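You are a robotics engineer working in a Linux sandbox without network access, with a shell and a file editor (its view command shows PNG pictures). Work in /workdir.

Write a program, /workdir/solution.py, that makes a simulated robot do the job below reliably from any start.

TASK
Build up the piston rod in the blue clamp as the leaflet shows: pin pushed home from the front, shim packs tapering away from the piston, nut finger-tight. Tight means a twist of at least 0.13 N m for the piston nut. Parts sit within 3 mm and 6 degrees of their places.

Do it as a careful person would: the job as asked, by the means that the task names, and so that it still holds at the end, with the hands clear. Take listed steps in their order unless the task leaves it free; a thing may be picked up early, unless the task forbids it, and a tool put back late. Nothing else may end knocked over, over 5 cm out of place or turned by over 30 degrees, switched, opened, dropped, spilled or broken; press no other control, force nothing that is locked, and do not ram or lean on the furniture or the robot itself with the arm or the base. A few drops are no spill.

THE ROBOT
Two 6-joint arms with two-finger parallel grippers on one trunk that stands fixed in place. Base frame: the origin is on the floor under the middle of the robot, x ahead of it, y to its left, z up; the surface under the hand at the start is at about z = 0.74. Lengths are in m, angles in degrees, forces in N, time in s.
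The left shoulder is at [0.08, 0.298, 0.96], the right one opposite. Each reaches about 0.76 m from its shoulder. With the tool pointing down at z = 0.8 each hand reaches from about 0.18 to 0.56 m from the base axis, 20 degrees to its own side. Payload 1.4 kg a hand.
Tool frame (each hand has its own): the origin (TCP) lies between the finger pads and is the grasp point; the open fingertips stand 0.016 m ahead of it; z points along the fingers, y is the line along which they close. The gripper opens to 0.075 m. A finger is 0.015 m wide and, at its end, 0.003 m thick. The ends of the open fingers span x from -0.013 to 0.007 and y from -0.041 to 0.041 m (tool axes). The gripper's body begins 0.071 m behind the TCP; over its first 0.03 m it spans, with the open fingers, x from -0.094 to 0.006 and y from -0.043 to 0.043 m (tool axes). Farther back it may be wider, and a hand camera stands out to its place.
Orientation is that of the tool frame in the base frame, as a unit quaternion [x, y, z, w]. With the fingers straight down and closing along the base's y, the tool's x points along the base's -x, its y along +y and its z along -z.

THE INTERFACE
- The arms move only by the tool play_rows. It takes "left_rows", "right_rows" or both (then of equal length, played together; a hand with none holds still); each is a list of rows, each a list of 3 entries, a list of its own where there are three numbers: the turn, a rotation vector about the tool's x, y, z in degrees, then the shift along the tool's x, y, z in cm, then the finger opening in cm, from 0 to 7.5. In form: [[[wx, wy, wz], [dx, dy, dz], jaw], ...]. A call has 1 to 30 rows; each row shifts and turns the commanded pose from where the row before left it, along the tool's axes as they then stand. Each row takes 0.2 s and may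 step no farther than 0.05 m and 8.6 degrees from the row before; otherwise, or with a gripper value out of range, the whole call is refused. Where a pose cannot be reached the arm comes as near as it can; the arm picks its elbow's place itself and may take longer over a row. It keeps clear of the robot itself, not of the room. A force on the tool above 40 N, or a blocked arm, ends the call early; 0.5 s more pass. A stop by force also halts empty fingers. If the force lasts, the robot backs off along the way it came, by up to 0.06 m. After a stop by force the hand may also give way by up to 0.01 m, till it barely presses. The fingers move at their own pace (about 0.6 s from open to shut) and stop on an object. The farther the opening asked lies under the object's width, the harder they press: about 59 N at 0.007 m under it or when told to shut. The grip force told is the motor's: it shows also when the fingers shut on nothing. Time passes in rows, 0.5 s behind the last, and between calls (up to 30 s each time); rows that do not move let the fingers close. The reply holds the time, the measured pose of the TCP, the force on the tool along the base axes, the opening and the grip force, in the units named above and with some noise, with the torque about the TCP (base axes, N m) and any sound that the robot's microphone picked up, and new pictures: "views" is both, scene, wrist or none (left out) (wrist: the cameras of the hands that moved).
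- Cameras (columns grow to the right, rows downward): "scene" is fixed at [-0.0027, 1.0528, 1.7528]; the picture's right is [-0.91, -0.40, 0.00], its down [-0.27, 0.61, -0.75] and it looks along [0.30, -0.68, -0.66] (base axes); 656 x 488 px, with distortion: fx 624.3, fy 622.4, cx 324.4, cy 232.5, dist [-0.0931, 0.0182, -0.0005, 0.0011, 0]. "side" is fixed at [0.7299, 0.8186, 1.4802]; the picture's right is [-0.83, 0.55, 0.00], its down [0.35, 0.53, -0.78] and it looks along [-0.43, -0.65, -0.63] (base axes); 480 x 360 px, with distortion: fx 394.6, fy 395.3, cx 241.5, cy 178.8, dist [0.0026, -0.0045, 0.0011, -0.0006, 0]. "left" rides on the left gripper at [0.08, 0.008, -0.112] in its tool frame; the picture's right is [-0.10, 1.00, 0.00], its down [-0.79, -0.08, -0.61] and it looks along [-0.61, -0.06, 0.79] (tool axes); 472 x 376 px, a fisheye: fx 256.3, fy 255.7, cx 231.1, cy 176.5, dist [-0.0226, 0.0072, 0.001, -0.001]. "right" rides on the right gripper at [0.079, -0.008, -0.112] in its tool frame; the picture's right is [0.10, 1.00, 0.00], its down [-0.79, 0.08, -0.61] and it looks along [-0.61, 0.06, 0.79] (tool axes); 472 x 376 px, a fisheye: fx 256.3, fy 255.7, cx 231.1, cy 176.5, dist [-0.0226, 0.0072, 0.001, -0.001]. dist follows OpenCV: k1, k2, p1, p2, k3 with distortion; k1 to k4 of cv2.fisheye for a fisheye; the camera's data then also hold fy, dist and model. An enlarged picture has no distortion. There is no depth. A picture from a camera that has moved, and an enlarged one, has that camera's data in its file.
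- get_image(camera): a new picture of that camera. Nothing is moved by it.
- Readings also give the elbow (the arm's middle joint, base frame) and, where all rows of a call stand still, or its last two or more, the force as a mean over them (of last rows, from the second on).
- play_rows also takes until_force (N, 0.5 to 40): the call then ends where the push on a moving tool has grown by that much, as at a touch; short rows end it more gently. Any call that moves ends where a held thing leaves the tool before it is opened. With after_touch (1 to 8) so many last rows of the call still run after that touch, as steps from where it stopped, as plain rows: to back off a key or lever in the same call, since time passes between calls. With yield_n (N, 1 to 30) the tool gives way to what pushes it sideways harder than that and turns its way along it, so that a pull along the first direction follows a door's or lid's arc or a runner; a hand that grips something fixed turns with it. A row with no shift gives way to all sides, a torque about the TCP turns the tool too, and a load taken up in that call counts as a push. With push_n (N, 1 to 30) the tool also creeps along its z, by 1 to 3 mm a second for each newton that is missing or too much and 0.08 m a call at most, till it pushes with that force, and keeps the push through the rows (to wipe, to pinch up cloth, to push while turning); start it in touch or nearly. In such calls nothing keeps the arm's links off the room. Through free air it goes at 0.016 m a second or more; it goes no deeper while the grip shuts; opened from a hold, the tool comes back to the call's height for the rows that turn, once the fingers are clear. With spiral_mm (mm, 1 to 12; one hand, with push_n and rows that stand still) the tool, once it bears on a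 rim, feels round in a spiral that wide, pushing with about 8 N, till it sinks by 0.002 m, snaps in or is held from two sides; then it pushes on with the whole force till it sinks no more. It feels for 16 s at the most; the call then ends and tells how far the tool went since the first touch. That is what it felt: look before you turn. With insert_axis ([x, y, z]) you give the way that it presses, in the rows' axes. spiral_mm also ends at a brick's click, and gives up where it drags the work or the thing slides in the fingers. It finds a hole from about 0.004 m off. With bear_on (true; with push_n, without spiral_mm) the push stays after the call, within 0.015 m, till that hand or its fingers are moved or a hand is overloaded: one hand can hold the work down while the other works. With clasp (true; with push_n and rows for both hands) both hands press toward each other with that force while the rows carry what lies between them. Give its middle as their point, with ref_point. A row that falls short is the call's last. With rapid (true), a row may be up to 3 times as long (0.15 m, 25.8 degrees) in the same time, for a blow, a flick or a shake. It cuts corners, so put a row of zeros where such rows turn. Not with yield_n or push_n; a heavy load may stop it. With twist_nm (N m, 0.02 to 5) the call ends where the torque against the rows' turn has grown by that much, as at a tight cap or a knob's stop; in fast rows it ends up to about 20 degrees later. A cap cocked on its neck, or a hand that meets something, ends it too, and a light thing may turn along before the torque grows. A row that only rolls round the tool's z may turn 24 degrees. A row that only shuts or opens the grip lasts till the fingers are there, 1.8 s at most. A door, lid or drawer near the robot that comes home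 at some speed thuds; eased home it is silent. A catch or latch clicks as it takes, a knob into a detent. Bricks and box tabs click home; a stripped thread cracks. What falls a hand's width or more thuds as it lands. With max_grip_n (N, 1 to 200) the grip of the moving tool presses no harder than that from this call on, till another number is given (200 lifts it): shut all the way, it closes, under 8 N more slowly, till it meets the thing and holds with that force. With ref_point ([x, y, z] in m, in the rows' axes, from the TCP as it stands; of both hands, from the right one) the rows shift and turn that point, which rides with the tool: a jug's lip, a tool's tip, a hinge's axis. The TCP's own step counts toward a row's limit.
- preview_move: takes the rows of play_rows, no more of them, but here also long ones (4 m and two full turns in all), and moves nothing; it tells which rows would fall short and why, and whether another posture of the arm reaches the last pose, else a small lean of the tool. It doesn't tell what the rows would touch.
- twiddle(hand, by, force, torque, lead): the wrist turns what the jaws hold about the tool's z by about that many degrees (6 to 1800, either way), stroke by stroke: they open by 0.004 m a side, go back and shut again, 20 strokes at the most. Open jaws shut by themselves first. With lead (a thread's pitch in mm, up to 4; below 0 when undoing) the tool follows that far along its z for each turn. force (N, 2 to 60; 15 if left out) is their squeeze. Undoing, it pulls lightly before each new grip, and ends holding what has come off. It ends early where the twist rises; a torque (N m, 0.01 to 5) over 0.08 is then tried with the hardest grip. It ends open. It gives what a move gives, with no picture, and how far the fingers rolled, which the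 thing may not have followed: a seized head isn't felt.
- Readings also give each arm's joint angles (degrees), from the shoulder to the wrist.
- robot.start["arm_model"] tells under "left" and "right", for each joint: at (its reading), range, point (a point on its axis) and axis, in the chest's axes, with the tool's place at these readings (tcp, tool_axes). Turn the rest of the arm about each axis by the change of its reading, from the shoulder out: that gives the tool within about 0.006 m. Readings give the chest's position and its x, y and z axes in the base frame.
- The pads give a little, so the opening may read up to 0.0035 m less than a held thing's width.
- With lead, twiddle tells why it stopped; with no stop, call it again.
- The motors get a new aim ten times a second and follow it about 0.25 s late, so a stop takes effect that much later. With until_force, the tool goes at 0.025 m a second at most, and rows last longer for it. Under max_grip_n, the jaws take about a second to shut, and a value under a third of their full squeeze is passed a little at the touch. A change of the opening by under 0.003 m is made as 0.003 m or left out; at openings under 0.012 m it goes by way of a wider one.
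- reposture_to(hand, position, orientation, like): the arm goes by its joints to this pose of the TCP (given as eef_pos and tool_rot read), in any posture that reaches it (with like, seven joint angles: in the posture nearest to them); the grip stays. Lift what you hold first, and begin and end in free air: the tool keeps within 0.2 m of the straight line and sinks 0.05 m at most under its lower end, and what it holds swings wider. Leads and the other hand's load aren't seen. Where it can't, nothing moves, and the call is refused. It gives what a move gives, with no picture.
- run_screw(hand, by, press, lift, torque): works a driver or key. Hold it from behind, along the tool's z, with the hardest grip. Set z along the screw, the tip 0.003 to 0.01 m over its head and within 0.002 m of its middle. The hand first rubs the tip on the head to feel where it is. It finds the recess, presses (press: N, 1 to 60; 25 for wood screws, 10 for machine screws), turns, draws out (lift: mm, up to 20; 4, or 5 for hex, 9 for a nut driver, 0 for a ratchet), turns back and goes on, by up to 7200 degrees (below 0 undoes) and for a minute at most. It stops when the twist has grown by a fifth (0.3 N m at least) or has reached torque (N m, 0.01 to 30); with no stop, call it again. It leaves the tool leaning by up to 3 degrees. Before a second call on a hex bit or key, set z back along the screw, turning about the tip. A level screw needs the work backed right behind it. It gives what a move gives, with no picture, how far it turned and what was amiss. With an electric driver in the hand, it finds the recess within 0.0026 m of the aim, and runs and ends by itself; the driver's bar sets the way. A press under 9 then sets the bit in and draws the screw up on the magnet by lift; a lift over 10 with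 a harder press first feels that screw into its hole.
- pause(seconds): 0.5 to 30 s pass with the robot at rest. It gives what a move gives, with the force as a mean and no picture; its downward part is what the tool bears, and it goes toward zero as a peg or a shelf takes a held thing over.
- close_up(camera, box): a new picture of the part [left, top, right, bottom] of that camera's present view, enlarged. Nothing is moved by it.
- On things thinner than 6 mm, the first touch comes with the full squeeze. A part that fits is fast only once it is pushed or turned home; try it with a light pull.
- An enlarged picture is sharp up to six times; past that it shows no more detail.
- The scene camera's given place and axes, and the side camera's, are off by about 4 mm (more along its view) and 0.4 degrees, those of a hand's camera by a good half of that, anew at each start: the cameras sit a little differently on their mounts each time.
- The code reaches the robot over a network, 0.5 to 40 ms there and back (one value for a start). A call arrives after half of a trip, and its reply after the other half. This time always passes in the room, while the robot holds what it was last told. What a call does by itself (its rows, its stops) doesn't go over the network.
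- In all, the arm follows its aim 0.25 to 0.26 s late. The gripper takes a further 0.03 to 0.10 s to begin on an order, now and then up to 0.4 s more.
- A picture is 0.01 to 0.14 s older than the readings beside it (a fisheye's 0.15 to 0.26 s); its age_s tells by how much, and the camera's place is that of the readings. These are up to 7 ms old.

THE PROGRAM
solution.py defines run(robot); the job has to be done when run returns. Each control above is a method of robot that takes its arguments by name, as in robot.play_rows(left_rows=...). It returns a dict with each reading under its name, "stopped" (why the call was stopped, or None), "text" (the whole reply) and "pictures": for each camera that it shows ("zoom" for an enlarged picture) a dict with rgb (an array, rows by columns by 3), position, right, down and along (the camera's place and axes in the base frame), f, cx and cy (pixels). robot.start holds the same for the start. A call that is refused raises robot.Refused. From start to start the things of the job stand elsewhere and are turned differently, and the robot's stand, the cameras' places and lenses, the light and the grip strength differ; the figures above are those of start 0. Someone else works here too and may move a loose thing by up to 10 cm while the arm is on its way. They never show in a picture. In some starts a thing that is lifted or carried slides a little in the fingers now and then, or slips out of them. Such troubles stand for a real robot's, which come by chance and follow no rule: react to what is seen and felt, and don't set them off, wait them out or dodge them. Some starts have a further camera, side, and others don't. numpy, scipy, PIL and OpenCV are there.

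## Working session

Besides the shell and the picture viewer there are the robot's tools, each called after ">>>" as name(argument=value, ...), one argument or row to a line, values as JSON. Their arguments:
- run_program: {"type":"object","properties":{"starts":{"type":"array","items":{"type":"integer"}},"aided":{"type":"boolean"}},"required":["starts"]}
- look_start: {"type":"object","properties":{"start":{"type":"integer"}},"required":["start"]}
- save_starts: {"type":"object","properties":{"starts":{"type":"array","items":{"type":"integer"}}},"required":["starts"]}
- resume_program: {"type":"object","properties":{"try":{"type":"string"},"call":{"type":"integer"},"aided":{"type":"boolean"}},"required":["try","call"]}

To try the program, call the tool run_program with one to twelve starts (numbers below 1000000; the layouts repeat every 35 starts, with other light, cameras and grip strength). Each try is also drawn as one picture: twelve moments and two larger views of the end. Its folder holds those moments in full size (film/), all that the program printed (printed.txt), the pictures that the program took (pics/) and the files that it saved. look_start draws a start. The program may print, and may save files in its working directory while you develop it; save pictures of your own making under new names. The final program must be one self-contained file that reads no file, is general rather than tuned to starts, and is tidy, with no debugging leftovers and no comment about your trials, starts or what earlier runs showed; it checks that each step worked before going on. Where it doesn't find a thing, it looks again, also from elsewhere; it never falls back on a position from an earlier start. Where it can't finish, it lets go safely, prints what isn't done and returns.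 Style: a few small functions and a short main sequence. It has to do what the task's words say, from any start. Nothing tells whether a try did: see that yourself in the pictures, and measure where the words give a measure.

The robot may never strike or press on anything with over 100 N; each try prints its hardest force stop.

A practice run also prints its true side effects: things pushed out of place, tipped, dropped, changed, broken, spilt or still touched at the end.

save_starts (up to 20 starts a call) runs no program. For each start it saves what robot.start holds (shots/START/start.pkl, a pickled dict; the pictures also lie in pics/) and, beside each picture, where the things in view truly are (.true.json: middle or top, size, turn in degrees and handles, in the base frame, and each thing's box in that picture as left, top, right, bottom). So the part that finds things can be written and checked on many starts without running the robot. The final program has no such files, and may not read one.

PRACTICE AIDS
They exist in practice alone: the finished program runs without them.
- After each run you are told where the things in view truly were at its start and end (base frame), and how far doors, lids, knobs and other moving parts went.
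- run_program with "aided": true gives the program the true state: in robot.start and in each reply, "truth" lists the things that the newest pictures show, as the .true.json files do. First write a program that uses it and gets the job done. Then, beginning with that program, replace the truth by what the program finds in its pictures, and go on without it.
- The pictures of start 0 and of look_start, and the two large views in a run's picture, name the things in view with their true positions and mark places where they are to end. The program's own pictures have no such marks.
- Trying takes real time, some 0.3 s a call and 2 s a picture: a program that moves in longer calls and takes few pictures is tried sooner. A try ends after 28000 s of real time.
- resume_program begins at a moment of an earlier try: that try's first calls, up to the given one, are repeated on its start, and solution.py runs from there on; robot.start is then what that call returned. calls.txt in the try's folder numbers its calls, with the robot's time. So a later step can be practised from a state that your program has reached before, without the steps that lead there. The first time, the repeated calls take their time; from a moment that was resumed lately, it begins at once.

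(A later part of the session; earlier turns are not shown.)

```bash
cd /workdir/dev/src; cat a_core.py b_see.py c_shapes.py
```

```text
"""Builds up the valved piston rod in the blue clamp."""
import functools
import itertools

import cv2
import numpy as np
from scipy.optimize import least_squares, linear_sum_assignment
from scipy.spatial.transform import Rotation

TABLE = 0.74
EX, EY, UP = np.eye(3)
norm = np.linalg.norm


class Trouble(Exception):
    """A step could not be done."""


# ---------------------------------------------------------------- geometry

def unit(v):
    return v / norm(v, axis=-1, keepdims=True)


def turn(vector):
    """Rotation matrix of a rotation vector in degrees."""
    return cv2.Rodrigues(np.radians(np.asarray(vector, float)))[0]


def turn_of(R):
    """Rotation vector, in degrees, of a rotation matrix."""
    sine = np.array([R[2, 1] - R[1, 2], R[0, 2] - R[2, 0], R[1, 0] - R[0, 1]]) / 2
    return np.degrees(sine / (norm(sine) + 1e-15) * np.arctan2(norm(sine), (np.trace(R) - 1) / 2))


def bearing(v):
    return np.degrees(np.arctan2(v[1], v[0]))


def angle_gap(a, b):
    return abs((a - b + 180) % 360 - 180)


def elevation(v):
    return np.degrees(np.arctan2(v[2], norm(v[:2])))


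def level(p, z):
    return np.array([p[0], p[1], z])


class Pose:
    """A rigid placement; calling it maps points, @ chains placements."""

    def __init__(self, p=(0, 0, 0), R=np.eye(3)):
        self.p, self.R = np.array(p, float), R

    def __call__(self, points):
        return np.asarray(points, float) @ self.R.T + self.p

    def __matmul__(self, other):
        return Pose(self(other.p), self.R @ other.R)

    def __add__(self, shift):
        return Pose(self.p + shift, self.R)

    @property
    def inv(self):
        return Pose(-self.R.T @ self.p, self.R.T)


def attitude(heading, lean, bank=0):
    """Fingers leaning from straight down toward a heading, hand camera underneath."""
    return turn(UP * heading) @ turn(EX * bank) @ turn(EY * -lean) @ np.diag([-1.0, 1, -1])


# -------------------------------------------------------------- kinematics

UPPER, FORE, WRIST, HAND, OFFSET, BEND = 0.264, 0.2522, 0.074, 0.1663, 0.044, 13.77
LOW, HIGH = np.array([[-140, -85, 25, -85, -85, -114], [140, 115, 172, 85, 85, 114]])
BENT, STRETCHED = 47, 31  # the elbow's least angle as a rule, and for what lies far off


def joints_for(root, tool):
    w = tool([-OFFSET, 0, -HAND]) - root
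    back = turn(UP * -bearing(w))
    (u, _, v), (x, _, z) = back @ w, (back @ tool.R).T
    pitch = np.arctan2(z[0], -z[2])
    x0 = np.array([-np.cos(pitch), 0, -np.sin(pitch)])
    u, v = u - 0.02 - WRIST * np.sin(pitch), v + WRIST * np.cos(pitch)
    d = np.hypot(u, v)
    elbow, rise = np.degrees(np.arccos(np.clip(
        [(UPPER ** 2 + FORE ** 2 - d * d) / (2 * UPPER * FORE),
         (UPPER ** 2 + d * d - FORE ** 2) / (2 * UPPER * d)], -1, 1)))
    rise += bearing((u, v))
    return np.array([bearing(w), 90 - rise, 180 + BEND - elbow,
                     rise + elbow - 90 - BEND - np.degrees(pitch),
                     np.degrees(np.arcsin(z[1])), bearing((x @ x0, x @ np.cross(z, x0)))])


def chain(root, q):
    """The tool's pose, and the shoulder, elbow and the two wrist points."""
    upper, fore, pitch, swing, roll = np.radians(
        [90 - q[1], 90 + BEND - q[1] - q[2], 180 - q[1] - q[2] - q[3], q[4], q[5]])
    base = Pose(root, turn(UP * q[0]))
    points = base(np.cumsum([[0.02, 0, 0], [UPPER * np.cos(upper), 0, UPPER * np.sin(upper)],
                             [FORE * np.cos(fore), 0, FORE * np.sin(fore)],
                             [WRIST * np.sin(pitch), 0, -WRIST * np.cos(pitch)]], 0))
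    s, c = np.sin(pitch), np.cos(pitch)
    z = np.array([s * np.cos(swing), np.sin(swing), -c * np.cos(swing)])
    x0, y0 = np.array([-c, 0, -s]), np.array([-s * np.sin(swing), np.cos(swing), c * np.sin(swing)])
    R = base.R @ np.array([x0 * np.cos(roll) + y0 * np.sin(roll), y0 * np.cos(roll) - x0 * np.sin(roll), z]).T
    return Pose(points[3] + R @ [OFFSET, 0, HAND], R), points


# ------------------------------------------------------------------ vision

def camera_pose(picture):
    u, _, v = np.linalg.svd(np.array([picture["right"], picture["down"], picture["along"]]).T)
    return Pose(picture["position"], u @ v)


class View:
    """A picture with its lens and the place that it was taken from."""

    def __init__(self, picture, pose=None):
        self.lens, self.rgb, self.pose = picture, picture["rgb"], pose or camera_pose(picture)
        self.soft = cv2.GaussianBlur(np.sqrt(self.rgb.astype(np.float32) + 4), (0, 0), 0.9)
        self.clear = np.pad(np.ones(np.array(self.rgb.shape[:2]) - 8, np.uint8), 4)

    def project(self, points):
        lens, c = self.lens, self.pose.inv(points)
        xy = c[..., :2] / np.maximum(c[..., 2:], 1e-3)
        r, k = norm(xy, axis=-1, keepdims=True) + 1e-9, lens.get("dist")
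        if lens.get("model") == "fisheye":
            t = np.arctan(r)
            xy = xy * t * np.polyval([*k[::-1], 1], t * t) / r
        elif k is not None:
            xy = xy * np.polyval([k[1], k[0], 1], np.minimum(r, 1) ** 2)
        return xy * [lens["f"], lens.get("fy", lens["f"])] + [lens["cx"], lens["cy"]]

    def on_plane(self, pixel, z):
        """Where a pixel of an enlarged picture meets a level plane."""
        ray = self.pose.R @ [pixel[0] - self.lens["cx"], pixel[1] - self.lens["cy"], self.lens["f"]]
        return self.pose.p + ray * (z - self.pose.p[2]) / ray[2]

    def hide(self, corners):
        """Notes that a convex thing is in the way."""
        if len(corners):
            hull = cv2.convexHull(self.project(corners).astype(np.int32))
            cv2.polylines(cv2.fillConvexPoly(self.clear, hull, 0), [hull], True, 0, 7)

    def inside(self, pixels):
        return sample(self.clear, pixels) > 0

    def colours(self, points):
        return sample(self.rgb, self.project(points)).astype(np.float32)


def sample(image, pixels):
    grid = pixels.reshape(-1, pixels.shape[-2], 2).astype(np.float32)
    values = cv2.remap(image, grid, None, cv2.INTER_LINEAR, borderMode=cv2.BORDER_REPLICATE)
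    return values.reshape(*pixels.shape[:-1], *image.shape[2:])


# Outlines are arrays of rows [point, tangent].

def line(a, b, n=10):
    a, b = np.array(a, float), np.array(b, float)
    return np.hstack([a + (b - a) * np.linspace(0.08, 0.92, n)[:, None], np.tile(unit(b - a), (n, 1))])


def circle(centre, radius, n=32, axes=(EX, EY)):
    a = (np.arange(n)[:, None] + 0.5) * 2 * np.pi / n
    return np.hstack([centre + radius * (np.cos(a) * axes[0] + np.sin(a) * axes[1]),
                      np.cos(a) * axes[1] - np.sin(a) * axes[0]])


def polygon(corners, z, n=10):
    return np.vstack([line(level(a, z), level(b, z), n) for a, b in zip(corners, np.roll(corners, 1, 0))])


def oblong(a, b):
    return np.array([[a, b], [-a, b], [-a, -b], [a, -b]])


def prism(corners, low, high, eye, n=10):
    """The visible edges of an upright prism with anticlockwise corners."""
    ahead = np.roll(corners, -1, 0)
    seen = ((ahead - corners)[:, ::-1] * [1, -1] * (eye[:2] - corners)).sum(1) > 0
    edges = [polygon(corners, high, n)]
    edges += [line(level(a, low), level(b, low), n) for a, b in zip(corners[seen], ahead[seen])]
    edges += [line(level(a, low), level(a, high), n) for a in corners[seen | np.roll(seen, 1)]]
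    return np.vstack(edges)


def turned(*profile, sides=48):
    """The corners of a solid that is turned about z, from pairs of diameter and height in mm."""
    return np.vstack([circle(UP * z / 1000, d / 2000, sides)[:, :3] for d, z in profile])


def puck(diameter, low, high, bevel=0.6, sides=48):
    inner = diameter - 2 * bevel
    return turned((inner, low), (diameter, low + bevel), (diameter, high - bevel), (inner, high), sides=sides)


def silhouette(pieces, eye, step=0.0008):
    """The outline of convex pieces taken together, each given by its corners."""
    axes = np.linalg.svd([np.vstack(pieces).mean(0) - eye])[2]

    def flat(points):
        seen = (points - eye) @ axes.T
        return (seen[:, 1:] / seen[:, :1] * norm(eye)).astype(np.float32)

    loops = [piece[cv2.convexHull(flat(piece), returnPoints=False)[:, 0]] for piece in pieces]
    outlines = []
    for loop in loops:
        closed = np.vstack([loop, loop[:1]])
        run = np.r_[0, np.cumsum(norm(np.diff(flat(closed), axis=0), axis=1))]
        marks = np.arange(step / 2, run[-1], step)
        points = np.array([np.interp(marks, run, axis) for axis in closed.T]).T
        others = [flat(other) for other in loops if other is not loop]
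        free = [all(cv2.pointPolygonTest(other, spot, False) < 0 for other in others) for spot in flat(points).tolist()]
        outlines.append(np.hstack([points, unit(np.diff(closed, axis=0))[np.searchsorted(run, marks) - 1]])[free])
    return np.vstack(outlines)


def near_arcs(rims, eye):
    """The near halves of circles about z, from pairs of diameter and height in mm."""
    arcs = np.vstack([circle(UP * z / 1000, d / 2000, int(2 * d)) for d, z in rims])
    return arcs[unit(arcs[:, :2]) @ unit(eye[:2]) > 0.1]


def wire(path, radius, eye):
    """The outline of a round wire that runs along a path."""
    along, sight = unit(np.gradient(path, axis=0)), unit(path - eye)
    aside = unit(np.cross(along, sight)) * radius
    outline = np.vstack([np.hstack([path + aside, along]), np.hstack([path - aside, along])])
    rays, gaps = unit(outline[:, :3] - eye), path - outline[:, None, :3]
    depth = np.einsum("ijk,ik->ij", gaps, rays)
    return outline[~((depth < 0.001) & ((gaps ** 2).sum(2) - depth ** 2 < (0.93 * radius) ** 2)).any(1)]


def unhidden(outline, eye, corner, opposite):
    """The part of an outline that a box does not hide."""
    start, way = outline[:, :3], eye - outline[:, :3] + 1e-12
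    a, b = (np.array(corner) + 4e-4 - start) / way, (np.array(opposite) - 4e-4 - start) / way
    return outline[np.maximum(np.minimum(a, b).max(1), 0) > np.maximum(a, b).min(1)]


def traced(view, shape, pose):
    """The points of a shape's outline, their pixels and their normals in the picture."""
    outline = shape(pose.inv(view.pose.p))
    points = pose(outline[:, :3])
    pixels = view.project(points)
    normals = unit(view.project(points + 1e-4 * outline[:, 3:] @ pose.R.T) - pixels + 1e-9)[:, ::-1] * [1, -1]
    keep = view.inside(pixels)
    return points[keep], pixels[keep], normals[keep]


def rarity(normals):
    """Weights that give the few edges of one direction as much say as the many of another."""
    weights = (normals @ np.linalg.inv(normals.T @ normals / len(normals) + 0.03 * np.eye(2)) * normals).sum(1)
    return weights / weights.mean()


def contrast(view, pixels, normals):
    return norm(sample(view.soft, pixels + normals) - sample(view.soft, pixels - normals), axis=-1)


def slants(image, blur):
    """The direction of the edges at each pixel, as cosine and sine of twice its angle."""
    gy, gx = np.gradient(image, axis=(0, 1))
    slant = cv2.GaussianBlur(np.stack([gx * gx - gy * gy, 2 * gx * gy, gx * gx + gy * gy], 2).sum(3), (0, 0), blur)
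    return slant[..., :2] / (slant[..., 2:] + 0.008 / blur)


def search(view, shape, poses, reach):
    """Of these poses, shifted across the view by up to reach, the one that lies best on edges."""
    scale = view.lens["f"] / view.pose.inv(poses[len(poses) // 2].p)[2]
    step = max(1.2, reach * scale / 18)
    shifts = np.mgrid[-18:19, -18:19].reshape(2, -1).T * step
    shifts = shifts[norm(shifts, axis=1) <= reach * scale]
    slant, best = slants(view.soft, step / 2.5), (-np.inf, poses[0])
    for pose in poses:
        points, pixels, normals = traced(view, shape, pose)
        if len(points) >= 12:
            (x, y), found = (normals * np.sqrt(rarity(normals))[:, None]).T, sample(slant, pixels + shifts[:, None])
            scores = (found[..., 0] @ (x * x - y * y) + found[..., 1] @ (2 * x * y)) / len(points)
            if scores.max() > best[0]:
                across = shifts[scores.argmax()] * view.pose.inv(points.mean(0))[2] / view.lens["f"]
                best = scores.max(), pose + view.pose.R[:, :2] @ across
    return best[1]


def fit(view, shape, pose, spread, reach=5.0, prior=None):
    """Moves a shape onto the picture's edges. spread is the doubt about its turn (degrees) and
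    its place (m) along its own axes. Gives the pose and the share of the outline that was met."""
    prior, share, stiff = prior or pose, 0.0, np.diag(1.0 / np.square(spread))
    for window in np.geomspace(reach, 1.6, 7):
        points, pixels, normals = traced(view, shape, pose)
        if len(points) < 12:
            return pose, 0.0
        steps = np.arange(-np.ceil(window) - 2, np.ceil(window) + 2.1, 0.5)
        edge = contrast(view, pixels[:, None] + steps[:, None] * normals[:, None], normals[:, None] * 0.7)
        left, middle, right = edge[:, :-2], edge[:, 1:-1], edge[:, 2:]
        merit = (middle > left) * (middle >= right) * np.sqrt(middle) * np.exp(-0.5 * (steps[1:-1] / window) ** 2)
        at = np.arange(len(points)), merit.argmax(1)
        gap = steps[1:-1][at[1]] + 0.25 * (left - right)[at] / np.minimum((left - 2 * middle + right)[at], -1e-6)
        trust, weight = np.clip((middle[at] - 0.12) / 0.4, 0, 1) * (merit[at] > 0), rarity(normals)
        moves = [np.cross(axis, points - pose.p) * np.pi / 180 for axis in pose.R.T] + list(pose.R.T)
        J = np.array([((view.project(points + 1e-5 * m) - pixels) * normals).sum(1) * 1e5 for m in moves]).T
        home, x = prior.inv @ pose, np.zeros(6)
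        for _ in range(5):
            weighted = J.T * (weight * trust / (1 + ((gap - J @ x) / (0.4 * window)) ** 2) ** 2)
            x = np.linalg.solve(weighted @ J + stiff, weighted @ gap - stiff @ np.r_[turn_of(home.R), home.p])
        pose = pose @ Pose(x[3:], turn(x[:3]))
        share = np.mean(weight * (trust > 0.3) * (abs(gap - J @ x) < 1.3))
    return pose, share


def locate(view, shape, guess, spread, angles=(0,), axis=UP):
    """Finds a shape near a guess, whose doubt is spread, trying it at some angles about an axis of its own.
    Gives its pose and the share of its outline that was met."""
    toward = unit(guess.p - view.pose.p)
    deep = 2.5 * norm(toward @ guess.R * spread[3:])
    pose = search(view, shape, [Pose(guess.p + toward * step, guess.R @ turn(axis * angle)) for angle in angles
                                for step in np.linspace(-deep, deep, 2 * int(deep / 0.005) + 3)], 2.5 * max(spread[3:]))
    prior = Pose(guess.p, pose.R)
    pose = fit(view, shape, pose, spread, 4, prior)[0]
    pose = search(view, shape, [Pose(pose.p + toward * step, turn(view.pose.R[:, 0] * nod) @ pose.R)
                                for step in np.linspace(-0.009, 0.009, 13) for nod in (-1.2, 0, 1.2)], 0.0015)
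    return fit(view, shape, pose, spread, 2.5, prior)


def blob(mask):
    """The middle and the area of a mask's largest patch."""
    count, _, stats, middles = cv2.connectedComponentsWithStats(mask.astype(np.uint8))
    k = 1 + stats[1:, 4].argmax() if count > 1 else 0
    return middles[k], stats[k, 4] * (count > 1)


def is_blue(rgb):
    r, g, b = np.moveaxis(rgb.astype(float), -1, 0)
    return (b > 1.55 * r + 6) & (b > 1.3 * g + 4)


def unlikeness(rgb, colour):
    """How far colours lie from a given one; 1 is about what lighting accounts for."""
    r, g, b = np.moveaxis(np.log((rgb + 10.0) / (np.array(colour) + 10.0)), -1, 0)
    tint = 0.1 + 0.12 * np.ptp(np.log(colour))
    return np.sqrt(((r + g + b) / 1.1) ** 2 + ((r - g) / tint) ** 2 + ((b - g) / tint) ** 2)


# ------------------------------------------------------------------ shapes

BLOCK, POCKET = np.array([0.022, 0.028, 0.060]), np.array([0.0105, 0.0125])
PIN_HEIGHT = 0.046


def clamp_shape(eye):
    """The clamp, from the middle of its foot; the pin goes in along x."""
    edges = [circle(level(bolt, 0.011), 0.00745, 16) for bolt in oblong(0.039, 0.059)]
    edges += [prism(oblong(0.05, 0.07), 0, 0.0095, eye), prism(oblong(*BLOCK[:2] - 2e-4), 0.01, BLOCK[2], eye),
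              polygon(oblong(*POCKET), BLOCK[2], 6), circle([-BLOCK[0], 0, PIN_HEIGHT], 0.0049, 12, (EY, UP))]
    return unhidden(np.vstack(edges), eye, BLOCK * [-1, -1, 0], BLOCK)


def see_clamp(view, guess):
    """The clamp's pose in an enlarged picture, or None."""
    middle, area = blob(is_blue(view.rgb))
    if area < 500:
        return None
    guess = guess + (view.on_plane(middle, TABLE + 0.04) - guess(UP * 0.04))
    toward, pivot = unit(guess.p - view.pose.p), Pose(UP * 0.04)
    tries = [guess @ pivot @ Pose(guess.R.T @ toward * far, turn(guess.R.T @ toward * roll)) @ pivot.inv
             for far in np.linspace(-0.036, 0.036, 7) for roll in (-5, -2.5, 0, 2.5, 5)]
    pose = search(view, clamp_shape, tries, 0.006)
    for reach in (9, 4):
        pose, share = fit(view, clamp_shape, pose, [5] * 3 + [0.02] * 3, reach)
    return pose if share > 0.55 else None


def fingers_shape(width):
    """The outline of both fingertips in the tool's frame."""
    tip = [[-0.0187, 0, -0.001], [-0.003, 0, 0.016], [0.007, 0, 0.016], [0.007, 0.0025, 0.016], [0.007, 0.006, -0.002]]
    ends = [(np.array(tip) + EY * width / 2) * [1, side, 1] for side in (1, -1)]
    outline = np.vstack([line(a, b, 8) for end in ends for a, b in zip(end, end[1:])])
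    return lambda eye: outline


SEAT, SHOULDER, TIP, POCKET_DEPTH = 0.035, 0.159, 0.203, 0.026
EYE, KNOB, PIN_LENGTH = np.array([0.010, 0.012, 0.028]), 0.030, 0.048
PIN = [piece[:, [2, 0, 1]] for piece in (puck(22, -30, 0, 2.2), turned((9.5, 0), (9.5, 44.8), (5.3, 48)))]


def eye_shape(eye, length=0.055):
    """The rod's lower end, from the middle of its foot; the cross hole lies along x."""
    neck = silhouette([puck(20.2, 28, 33.8, 0.3), turned((14, 34), (14, 158))], eye, 0.0025)
    hole = circle([np.sign(eye[0]) * EYE[0], 0, 0.012], 0.0053, 12, (EY, UP))
    block = unhidden(prism(oblong(*EYE[:2]), 0, EYE[2], eye), eye, EYE * [-1, -1, 0], EYE)
    block = unhidden(block, eye, [-0.0085, -0.0085, 0], [0.0085, 0.0085, SEAT + 0.01])
    return np.vstack([block, hole, neck[(neck[:, 2] < length) & (neck[:, 2] > 0.029)]])


def stand_shape(eye):
    """The rod's lower end in the socket of its stand."""
    rod, socket = eye_shape(eye), np.array([0.0150, 0.0164, 0.0171])
    return np.vstack([unhidden(rod, eye, socket * [-1, -1, -1], socket), prism(oblong(*socket[:2]), -0.0017, socket[2], eye)])


def tip_shape(covered):
    """The rod's upper end, from its tip, as far as it stands out of what is built up."""
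    pieces = [turned((14, -100), (14, -44.8), (12.4, -44)), turned((10, -44), (10, -14)),
              turned((9.7, -14), (9.7, -1), (7.8, 0))]

    def shape(eye):
        outline = silhouette(pieces, eye, 0.001)
        return outline[outline[:, 2] > max(covered + 0.004, 0.145) - TIP]
    return shape


def pin_shape(eye):
    """The pin, from the front of its knob; it points along x."""
    return np.vstack([silhouette(PIN, eye), circle(EX * -KNOB, 0.0088, 24, (EY, UP))])
```

```bash
cd /workdir/dev/src; cat d_arm.py
```

```text
# -------------------------------------------------------------------- arms

OPEN, GRASP, GAZE = 0.075, np.array([0.002, 0, 0.0105]), np.array([-0.28, 0, 0.96])
STIFFNESS, DRAWN_IN = np.array([80, 80, 80, 15, 12, 10]), (-25, 110, 65, 0, 0)


def hand_at(point, heading, lean):
    """The hand's pose with the middle of its pads at a point."""
    R = attitude(heading, lean)
    return Pose(point - R @ GRASP, R)


def lattice(low, high, step=0.011):
    axes = [np.linspace(a, b, int(np.ceil((b - a) / step)) + 1) for a, b in zip(low, high)]
    return np.stack(np.meshgrid(*axes), -1).reshape(-1, 3)


def sheet(low, high, step):
    """A level lattice as rows and columns."""
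    points = lattice(low, high, step)
    return points.reshape(-1, len(np.unique(points[:, 0])), 3)


FINGER = np.vstack([lattice([back, 0, z], [0.007, thick, z]) for z, back, thick in [
    (0.016, -0.004, 0.003), (0.006, -0.013, 0.006), (-0.005, -0.023, 0.009), (-0.018, -0.035, 0.012),
    (-0.032, -0.048, 0.016), (-0.045, -0.072, 0.02), (-0.057, -0.094, 0.023), (-0.069, -0.094, 0.023)]])
BODY = np.vstack([lattice([-0.094, -0.043, -0.09], [0.006, 0.043, -0.071]),
                  lattice([-0.074, -0.03, -0.15], [-0.014, 0.03, -0.1], 0.015),
                  lattice([-0.005, -0.02, -0.133], [0.098, 0.02, -0.112], 0.015)])


class Solid:
    """An upright block with rounded corners that stands on the table."""

    def __init__(self, pose, top, radius=0.0, half=(0, 0)):
        self.pose, self.top, self.radius, self.half = pose, top, radius, np.array(half)

    def distance(self, points):
        out = abs(self.pose.inv(points)[:, :2]) - self.half
        aside = norm(np.maximum(out, 0), axis=1) + np.minimum(out.max(1), 0) - self.radius
        return np.maximum(aside, points[:, 2] - self.top)


TRUNK = [Solid(Pose(), 0.86, half=(0.166, 0.44))] + [Solid(Pose([0.06, y, 0]), 0.99, 0.09) for y in (-0.3, 0.3)]
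TOP = Solid(Pose([0.7, 0, 0]), TABLE, half=(0.6, 1.0))
HEADROOM = Solid(Pose([0.7, 0, 0]), 0.976, half=(0.4, 1.0))
UNKNOWN = Solid(Pose([0.6, 0, 0]), 0.95, half=(0.4, 1.0))


def reachable(q, spare=0, elbow=BENT):
    return bool((q > LOW + spare).all() and (q < HIGH - spare).all() and q[2] > elbow + spare)


def between(a, b, step):
    """Postures on the way from a to b, a coarse choice first."""
    way = np.linspace(a, b, int(np.ceil(abs(b - a).max() / step)) + 1)[1:]
    return np.vstack([way[4::8], np.delete(way, np.s_[4::8], 0)])


class Arm:
    """One arm. Poses are true ones: the readings, corrected by the joint offsets found in calibration."""

    def __init__(self, robot, name, side):
        self.robot, self.name, self.side, self.jaw = robot, name, side, OPEN
        self.root = self.nominal = np.array([0.06, 0.3 * side, 0.96])
        self.offsets, self.skew, self.part, self.held = np.zeros(6), Pose(), None, None
        self.note(robot.start)
        self.aim = self.read
        self.lens = robot.start["pictures"].get(name) or robot.get_image(camera=name)["pictures"][name]
        self.mount = self.read.inv @ camera_pose(self.lens)

    def note(self, reply):
        self.width, self.force, self.torque = (np.array(reply[self.name + key]) for key in ("_grip_width", "_contact_force", "_torque"))
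        self.read = Pose(reply[self.name + "_eef_pos"], Rotation.from_quat(reply[self.name + "_tool_rot"]).as_matrix())
        if self.part and (self.width < 0.5 * self.part.width or "left the tool" in (reply.get("stopped") or "")):
            self.part.astray = True
            self.part, self.aim = None, self.read
            raise Trouble("it slipped out of the fingers")
        return reply

    @property
    def load(self):
        """The corners of the part that is held, in the tool's frame."""
        return self.held(np.vstack(self.part.pieces)[::3]) if self.part else np.zeros((0, 3))

    @property
    def joints(self):
        return joints_for(self.nominal, self.read) + self.offsets

    @property
    def tool(self):
        return self.pose_at(self.joints)

    def pose_at(self, q):
        return chain(self.root, q)[0]

    def posture(self, tool):
        return joints_for(self.root, tool)

    def as_read(self, tool):
        return chain(self.nominal, self.posture(tool) - self.offsets)[0]

    def clearance(self, q, solids, jaw=None, load=None):
        """How near the arm and its load come to a solid or the robot's trunk, or the hand's body to the table."""
        tool, links = chain(self.root, q)
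        finger = FINGER + EY * (jaw or max(self.jaw, self.width)) / 2
        hand = np.vstack([BODY, finger, finger * [1, -1, 1], self.load if load is None else load])
        limbs = np.vstack([np.linspace(links[1], links[2], 12), np.linspace(links[2], links[3], 4)])
        points, girth = np.vstack([tool(hand), limbs]), np.r_[np.zeros(len(hand)), [0.04] * 11, [0.072] * 5]
        lowest, as_read = (points[:, 2] - girth).min(), chain(self.nominal, q - self.offsets)[0](hand)
        gaps = [solid.distance(points) - girth for solid in solids if solid.top > lowest - 0.04]
        return np.concatenate(gaps + [solid.distance(as_read) for solid in TRUNK] + [points[:len(BODY), 2] - TABLE - 0.003]).min()

    def play(self, poses, **options):
        """Commands these poses, one a row. Tells why it was stopped, if it was."""
        for first in range(0, len(poses), 30):
            batch = poses[first:first + 30]
            steps = [a.inv @ b for a, b in zip([self.aim] + batch, batch)]
            rows = [[turn_of(step.R).round(5).tolist(), (step.p * 100).round(5).tolist(), self.jaw * 100] for step in steps]
            reply = self.note(self.robot.play_rows(**{self.name + "_rows": rows}, **options))
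            self.aim = self.read if reply["stopped"] or "out of reach" in reply["text"] else batch[-1]
            if reply["stopped"]:
                return reply["stopped"]

    def follow(self, path):
        """Goes through a list of postures, keeping the lead that makes up for the weight of a load."""
        sag = UP * np.clip(self.aim.p[2] - self.read.p[2], 0, 0.03 * bool(self.part))
        poses, last = [], joints_for(self.nominal, self.aim + -sag)
        for q in np.clip(np.array(path) - self.offsets, LOW, HIGH):
            if abs(q - last).max() > 0.01:
                fine = [chain(self.nominal, a)[0] for a in np.linspace(last, q, 9)]
                steps = [a.inv @ b for a, b in zip(fine, fine[1:])]
                count = 8 * max(max(norm(step.p) / 0.046, norm(turn_of(step.R)) / 7.5) for step in steps)
                poses += [chain(self.nominal, a)[0] + sag for a in np.linspace(last, q, int(count) + 2)[1:]]
                last = q
        return self.play(poses)

    def shift(self, way, spin=np.zeros(3), pace=0.01, **options):
        """Moves the command along a straight line."""
        shares = np.linspace(0, 1, int(max(norm(way) / pace, norm(spin) / 5)) + 2)[1:]
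        return self.play([Pose(self.aim.p + way * s, turn(spin * s) @ self.aim.R) for s in shares], **options)

    def move(self, goal, **options):
        """Goes straight to a pose, keeping the lead that the command has over the soft joints."""
        goal = self.as_read(goal)
        spin = turn_of(goal.R @ self.read.R.T)
        return self.shift(goal.p - self.read.p, spin * (norm(spin) > 0.6), **options)

    def settle(self, goal, within):
        """Repeats a move until friction leaves the hand near enough. Tells whether nothing kept it away."""
        lead = self.aim.p - self.read.p
        for _ in range(8):
            stopped = self.move(goal)
            miss, strain = norm((self.tool.p - goal.p) * [1, 1, 0.5]), self.aim.p - self.read.p - lead
            if stopped or miss < within or norm(strain) > 0.025:
                break
        if not stopped and miss > within and norm(strain) > 0.016:
            self.shift(unit(strain) * 0.006 - strain)
        return miss < within + 0.003

    def glide(self, goal, step):
        """Goes straight to a pose in steps, each of which makes up for the sideways error of the last."""
        axis = unit(goal.p - self.tool.p)
        for _ in range(int(norm(goal.p - self.tool.p) / step) + 8):
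            left = (goal.p - self.tool.p) @ axis
            if left < 0.001 or self.move(goal + axis * -max(left - step, 0)):
                return

    def bracing(self, axis):
        """The sideways lead that keeps the soft arm from skidding, for each unit by which it presses along an axis."""
        tool, q = self.tool, self.joints
        levers = np.array([self.pose_at(q + nudge).p - tool.p for nudge in np.eye(6) / 10])
        give = levers.T / STIFFNESS @ levers @ axis
        return 0.8 * (give / (give @ axis) - axis)

    def stir(self, axis, radius):
        """Feels round in a circle."""
        angles, across = np.arange(1, 16) * 0.6, np.linalg.svd([axis])[2][1:]
        loop = radius * np.interp(angles, [0, 1.8, 8, 9.6], [0, 1, 1, 0]) * [np.cos(angles), np.sin(angles)]
        return self.play([self.aim + aside for aside in loop.T @ across] + [self.aim])

    def slide(self, goal, axis, lead, stirs=(), press=0.0):
        """Pushes along an axis toward a pose. Where the command runs ahead by lead, it feels round with each
        of the stirs in turn, and then eases off but for press. Gives what is left of the way."""
        start, asked, braced, stirs, bracing = self.tool.p, 0, 0, list(stirs), self.bracing(axis)
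        while True:
            gap, done = goal.p - self.tool.p, (self.tool.p - start) @ axis
            left, aside, lag = gap @ axis, gap - gap @ axis * axis, asked - done
            if left < 0.0012 or (lag > lead and not (stirs and left > 0.003)):
                break
            more = 0 if lag > lead else min(left + 0.001, 0.003 if done < 0.008 or lag > 0.003 else 0.012)
            brace = max(lag + more * (lag > 0.003) - 0.002, 0)
            way = axis * more + bracing * (brace - braced) + aside * (1 - 0.0012 / max(norm(aside), 0.0012))
            asked, braced = asked + more, brace
            if self.shift(way, pace=0.0065) or (not more and self.stir(axis, stirs.pop(0))):
                return (goal.p - self.tool.p) @ axis
        if lag > 0.004 + press:
            self.shift(axis * (0.002 + press - lag) + bracing * (press - braced))
        return left

    def back_off(self):
        self.shift(unit(level(self.tool.R[:, 2], 0)) * -0.04 + UP * 0.04, pace=0.015)

    def swing(self, centre, lean, heading, step=20, **options):
        """Sets the jaws, then turns to a heading about the upright through centre, by step degrees a row."""
        start = bearing(self.tool.R[:, 2])
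        headings = np.linspace(start, heading, int(abs(heading - start) / (step + 0.5)) + 2)[1:]
        return self.play([self.aim] + [self.as_read(hand_at(centre, h, lean)) for h in headings], rapid=True, **options)

    def grip(self, jaw, force=200):
        self.jaw = jaw
        self.play([self.aim] * 3, max_grip_n=force)

    def release(self, jaw):
        self.part = None
        self.grip(jaw)

    def ascent(self, q, height, radius):
        """The postures on a straight way up to a height and to a radius from the shoulder, as far as the arm allows."""
        tool = self.pose_at(q)
        out = level(tool.p - self.root, 0)
        for r in np.arange(radius or norm(out), 0.15, -0.02):
            way = unit(out) * (r - norm(out)) + UP * max(0, height - tool.p[2])
            if reachable(self.posture(tool + way)):
                shares = np.linspace(0, 1, int(np.ceil(norm(way) / 0.08)) + 1)
                return [np.clip(self.posture(tool + way * share), LOW, HIGH) for share in shares]
        return [q]

    def departures(self, q):
        """The ways from a posture up into free air; some end with the arm drawn in."""
        ways = {tuple(map(tuple, self.ascent(q, height, radius)))
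                for radius in (None, 0.42, 0.3) for height in (0, 0.83, 0.88, 0.95, 1.03, 1.08, 1.14)}
        return ways | {way + ((q[0], *DRAWN_IN),) for way in ways}

    def route(self, goal, solids):
        """A short way to a posture that keeps clear of the solids: up, across and down."""
        ends = [(q, self.clearance(q, solids) - 0.004) for q in (self.joints, goal)]
        ups, downs = (self.departures(q) for q, _ in ends)
        ways = sorted((up + down[::-1] for up in ups for down in downs), key=lambda way: abs(np.diff(way, axis=0)).max(1).sum())

        @functools.cache
        def is_clear(a, b, margin):
            return all(self.clearance(q, solids) > min([margin] + [least + 0.001 * abs(q - end).max() for end, least in ends])
                       for q in between(np.array(a), np.array(b), 2.0))

        for margin, way in itertools.product((0.03, 0.015, 0.006), ways):
            if all(is_clear(a, b, margin) for a, b in zip(way, way[1:])):
                return way[1:]
        raise Trouble("no clear way for the %s arm" % self.name)

    def travel(self, goal, solids):
        if self.follow(self.route(self.posture(goal), solids + [TOP])) or norm(self.aim.p - self.read.p) > 0.05:
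            self.shift(self.read.p - self.aim.p)
            raise Trouble("the %s arm met something on its way" % self.name)

    def park(self, solids):
        home = Pose([0.22, 0.42 * self.side, 1.03], attitude(30 * self.side, 20))
        if norm(self.tool.p - home.p) > 0.04:
            self.travel(home, solids)

    def look(self, point, half, behind=False):
        """An enlarged picture of what lies within half (m) of a point, which may be behind the hand and its load."""
        self.note(self.robot.pause(seconds=0.5))
        camera, size = self.tool @ self.skew @ self.mount, np.array(self.lens["rgb"].shape[1::-1])
        reach = np.clip(self.lens["f"] * half / norm(point - camera.p), 30, 180)
        middle = np.clip(View(self.lens, camera).project(point), reach, size - reach)
        box = [int(v) for v in np.r_[middle - reach, middle + reach]]
        view = View(self.robot.close_up(camera=self.name, box=box)["pictures"]["zoom"], camera)
        finger = FINGER[FINGER[:, 2] > -0.05] + EY * self.width / 2
        for corners in (finger, finger * [1, -1, 1], self.load) if behind else ():
            view.hide(self.tool(corners))
        return view


# ------------------------------------------------------------- calibration

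def find_fingertips(arm):
    """Corrects the hand camera's place by where it sees the fingertips."""
    view = arm.look(arm.tool(UP * 0.016), 0.055)
    pose, share = locate(view, fingers_shape(arm.width), arm.tool, [0.05] * 3 + [0.004] * 3)
    #~ log('tips',fmt(arm.tool.inv@pose),round(share,2))
    if share > 0.7:
        arm.mount = arm.mount + -arm.tool.inv(pose.p)
    return share > 0.7


def viewpoints(arm, target, banks=(0,)):
    """The postures, high above the table, from which the target is in plain view, steepest first."""
    outward = bearing(target - arm.root)
    for lean, aside, bank, height in itertools.product(range(-15, 46, 10), (0, 20, -20, 45, -45, 70, -70), banks, (1.13, 1.08)):
        R = attitude(outward + aside, lean, bank)
        tool = Pose(target + R @ GAZE * (height - target[2]) / (R @ GAZE)[2] - R @ arm.mount.p, R)
        q = arm.posture(tool)
        if reachable(q, 4) and tool.p[0] > 0.2 and tool.p[1] * arm.side > -0.1 and arm.clearance(q, [HEADROOM], OPEN) > 0.02:
            yield q


def varied(postures, count):
    """Some postures that are as unlike as can be."""
    chosen = postures[:1]
    while len(chosen) < min(count, len(postures)):
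        chosen.append(max(postures, key=lambda q: min(norm((q - c) * [2, 2, 1.5, 1, 1, 0.6]) for c in chosen)))
    return chosen


def calibrate(arms, sightings, clamp):
    """Finds the arms' joint offsets and roots at which all sightings of the clamp agree. Gives the clamp's pose."""
    doubt = np.tile([0.7, 1, 1, 4, 4, 4, 7, 7, 2, 0.3, 0.3, 0.3], 2)

    def unpack(x):
        for arm, errors in zip(arms, x[:24].reshape(2, 12)):
            arm.offsets, arm.root, arm.skew = errors[:6], arm.nominal + errors[6:9] / 1000, Pose(R=turn(errors[9:]))
        return Pose(level(x[24:] / 1000, TABLE), turn(UP * x[26]))

    def misfit(x):
        home, errors = unpack(x).inv, [x[:24] / doubt]
        for arm, q, seen in sightings:
            error = home @ arm.pose_at(q + arm.offsets) @ arm.skew @ arm.mount @ seen
            errors.append(np.r_[1000 * error(UP * 0.03) - UP * 30, 4 * turn_of(error.R)])
        return np.concatenate(errors)

    return unpack(least_squares(misfit, np.r_[np.zeros(24), clamp.p[:2] * 1000, 0], loss="soft_l1").x)


def rough_clamp(pictures):
    """Where the largest blue thing stands."""
    grid = sheet([0.25, -0.2, 0.785], [0.7, 0.25, 0.785], 0.003)
    votes = sum(cv2.blur(is_blue(View(picture).colours(grid)).astype(np.float32), (17, 19)) for picture in pictures.values())
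    return Pose(level(grid[np.unravel_index(votes.argmax(), votes.shape)], TABLE))


def measure_arms(arms, clamp):
    """Lets each arm view the clamp from all round, and calibrates by that. Gives the clamp's pose."""
    sightings = []
    for arm in arms:
        fingers_seen, count = False, len(sightings)
        for q in varied([q for q in viewpoints(arm, clamp(UP * 0.03), (0, 15, -15)) if abs(q[5]) < 70], 8):
            arm.travel(arm.pose_at(q), [UNKNOWN])
            fingers_seen = fingers_seen or find_fingertips(arm)
            view = arm.look(clamp(UP * 0.03), 0.115)
            seen = see_clamp(view, clamp)
            if seen:
                sightings.append((arm, arm.joints - arm.offsets, view.pose.inv @ seen))
                clamp = calibrate(arms, sightings, clamp)
        arm.park([UNKNOWN])
        #~ log('cal',arm.name,fingers_seen,len(sightings)-count,clamp.p,arm.offsets.round(1))
        if len(sightings) < count + 3:
            raise Trouble("the clamp was not found")
    #~ log('cal worst',np.max([abs(np.r_[e(UP*.03)*1000-UP*30,turn_of(e.R)]) for e in [clamp.inv@arm.pose_at(q+arm.offsets)@arm.skew@arm.mount@seen for arm,q,seen in sightings]],0).round(1))
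    return clamp
```

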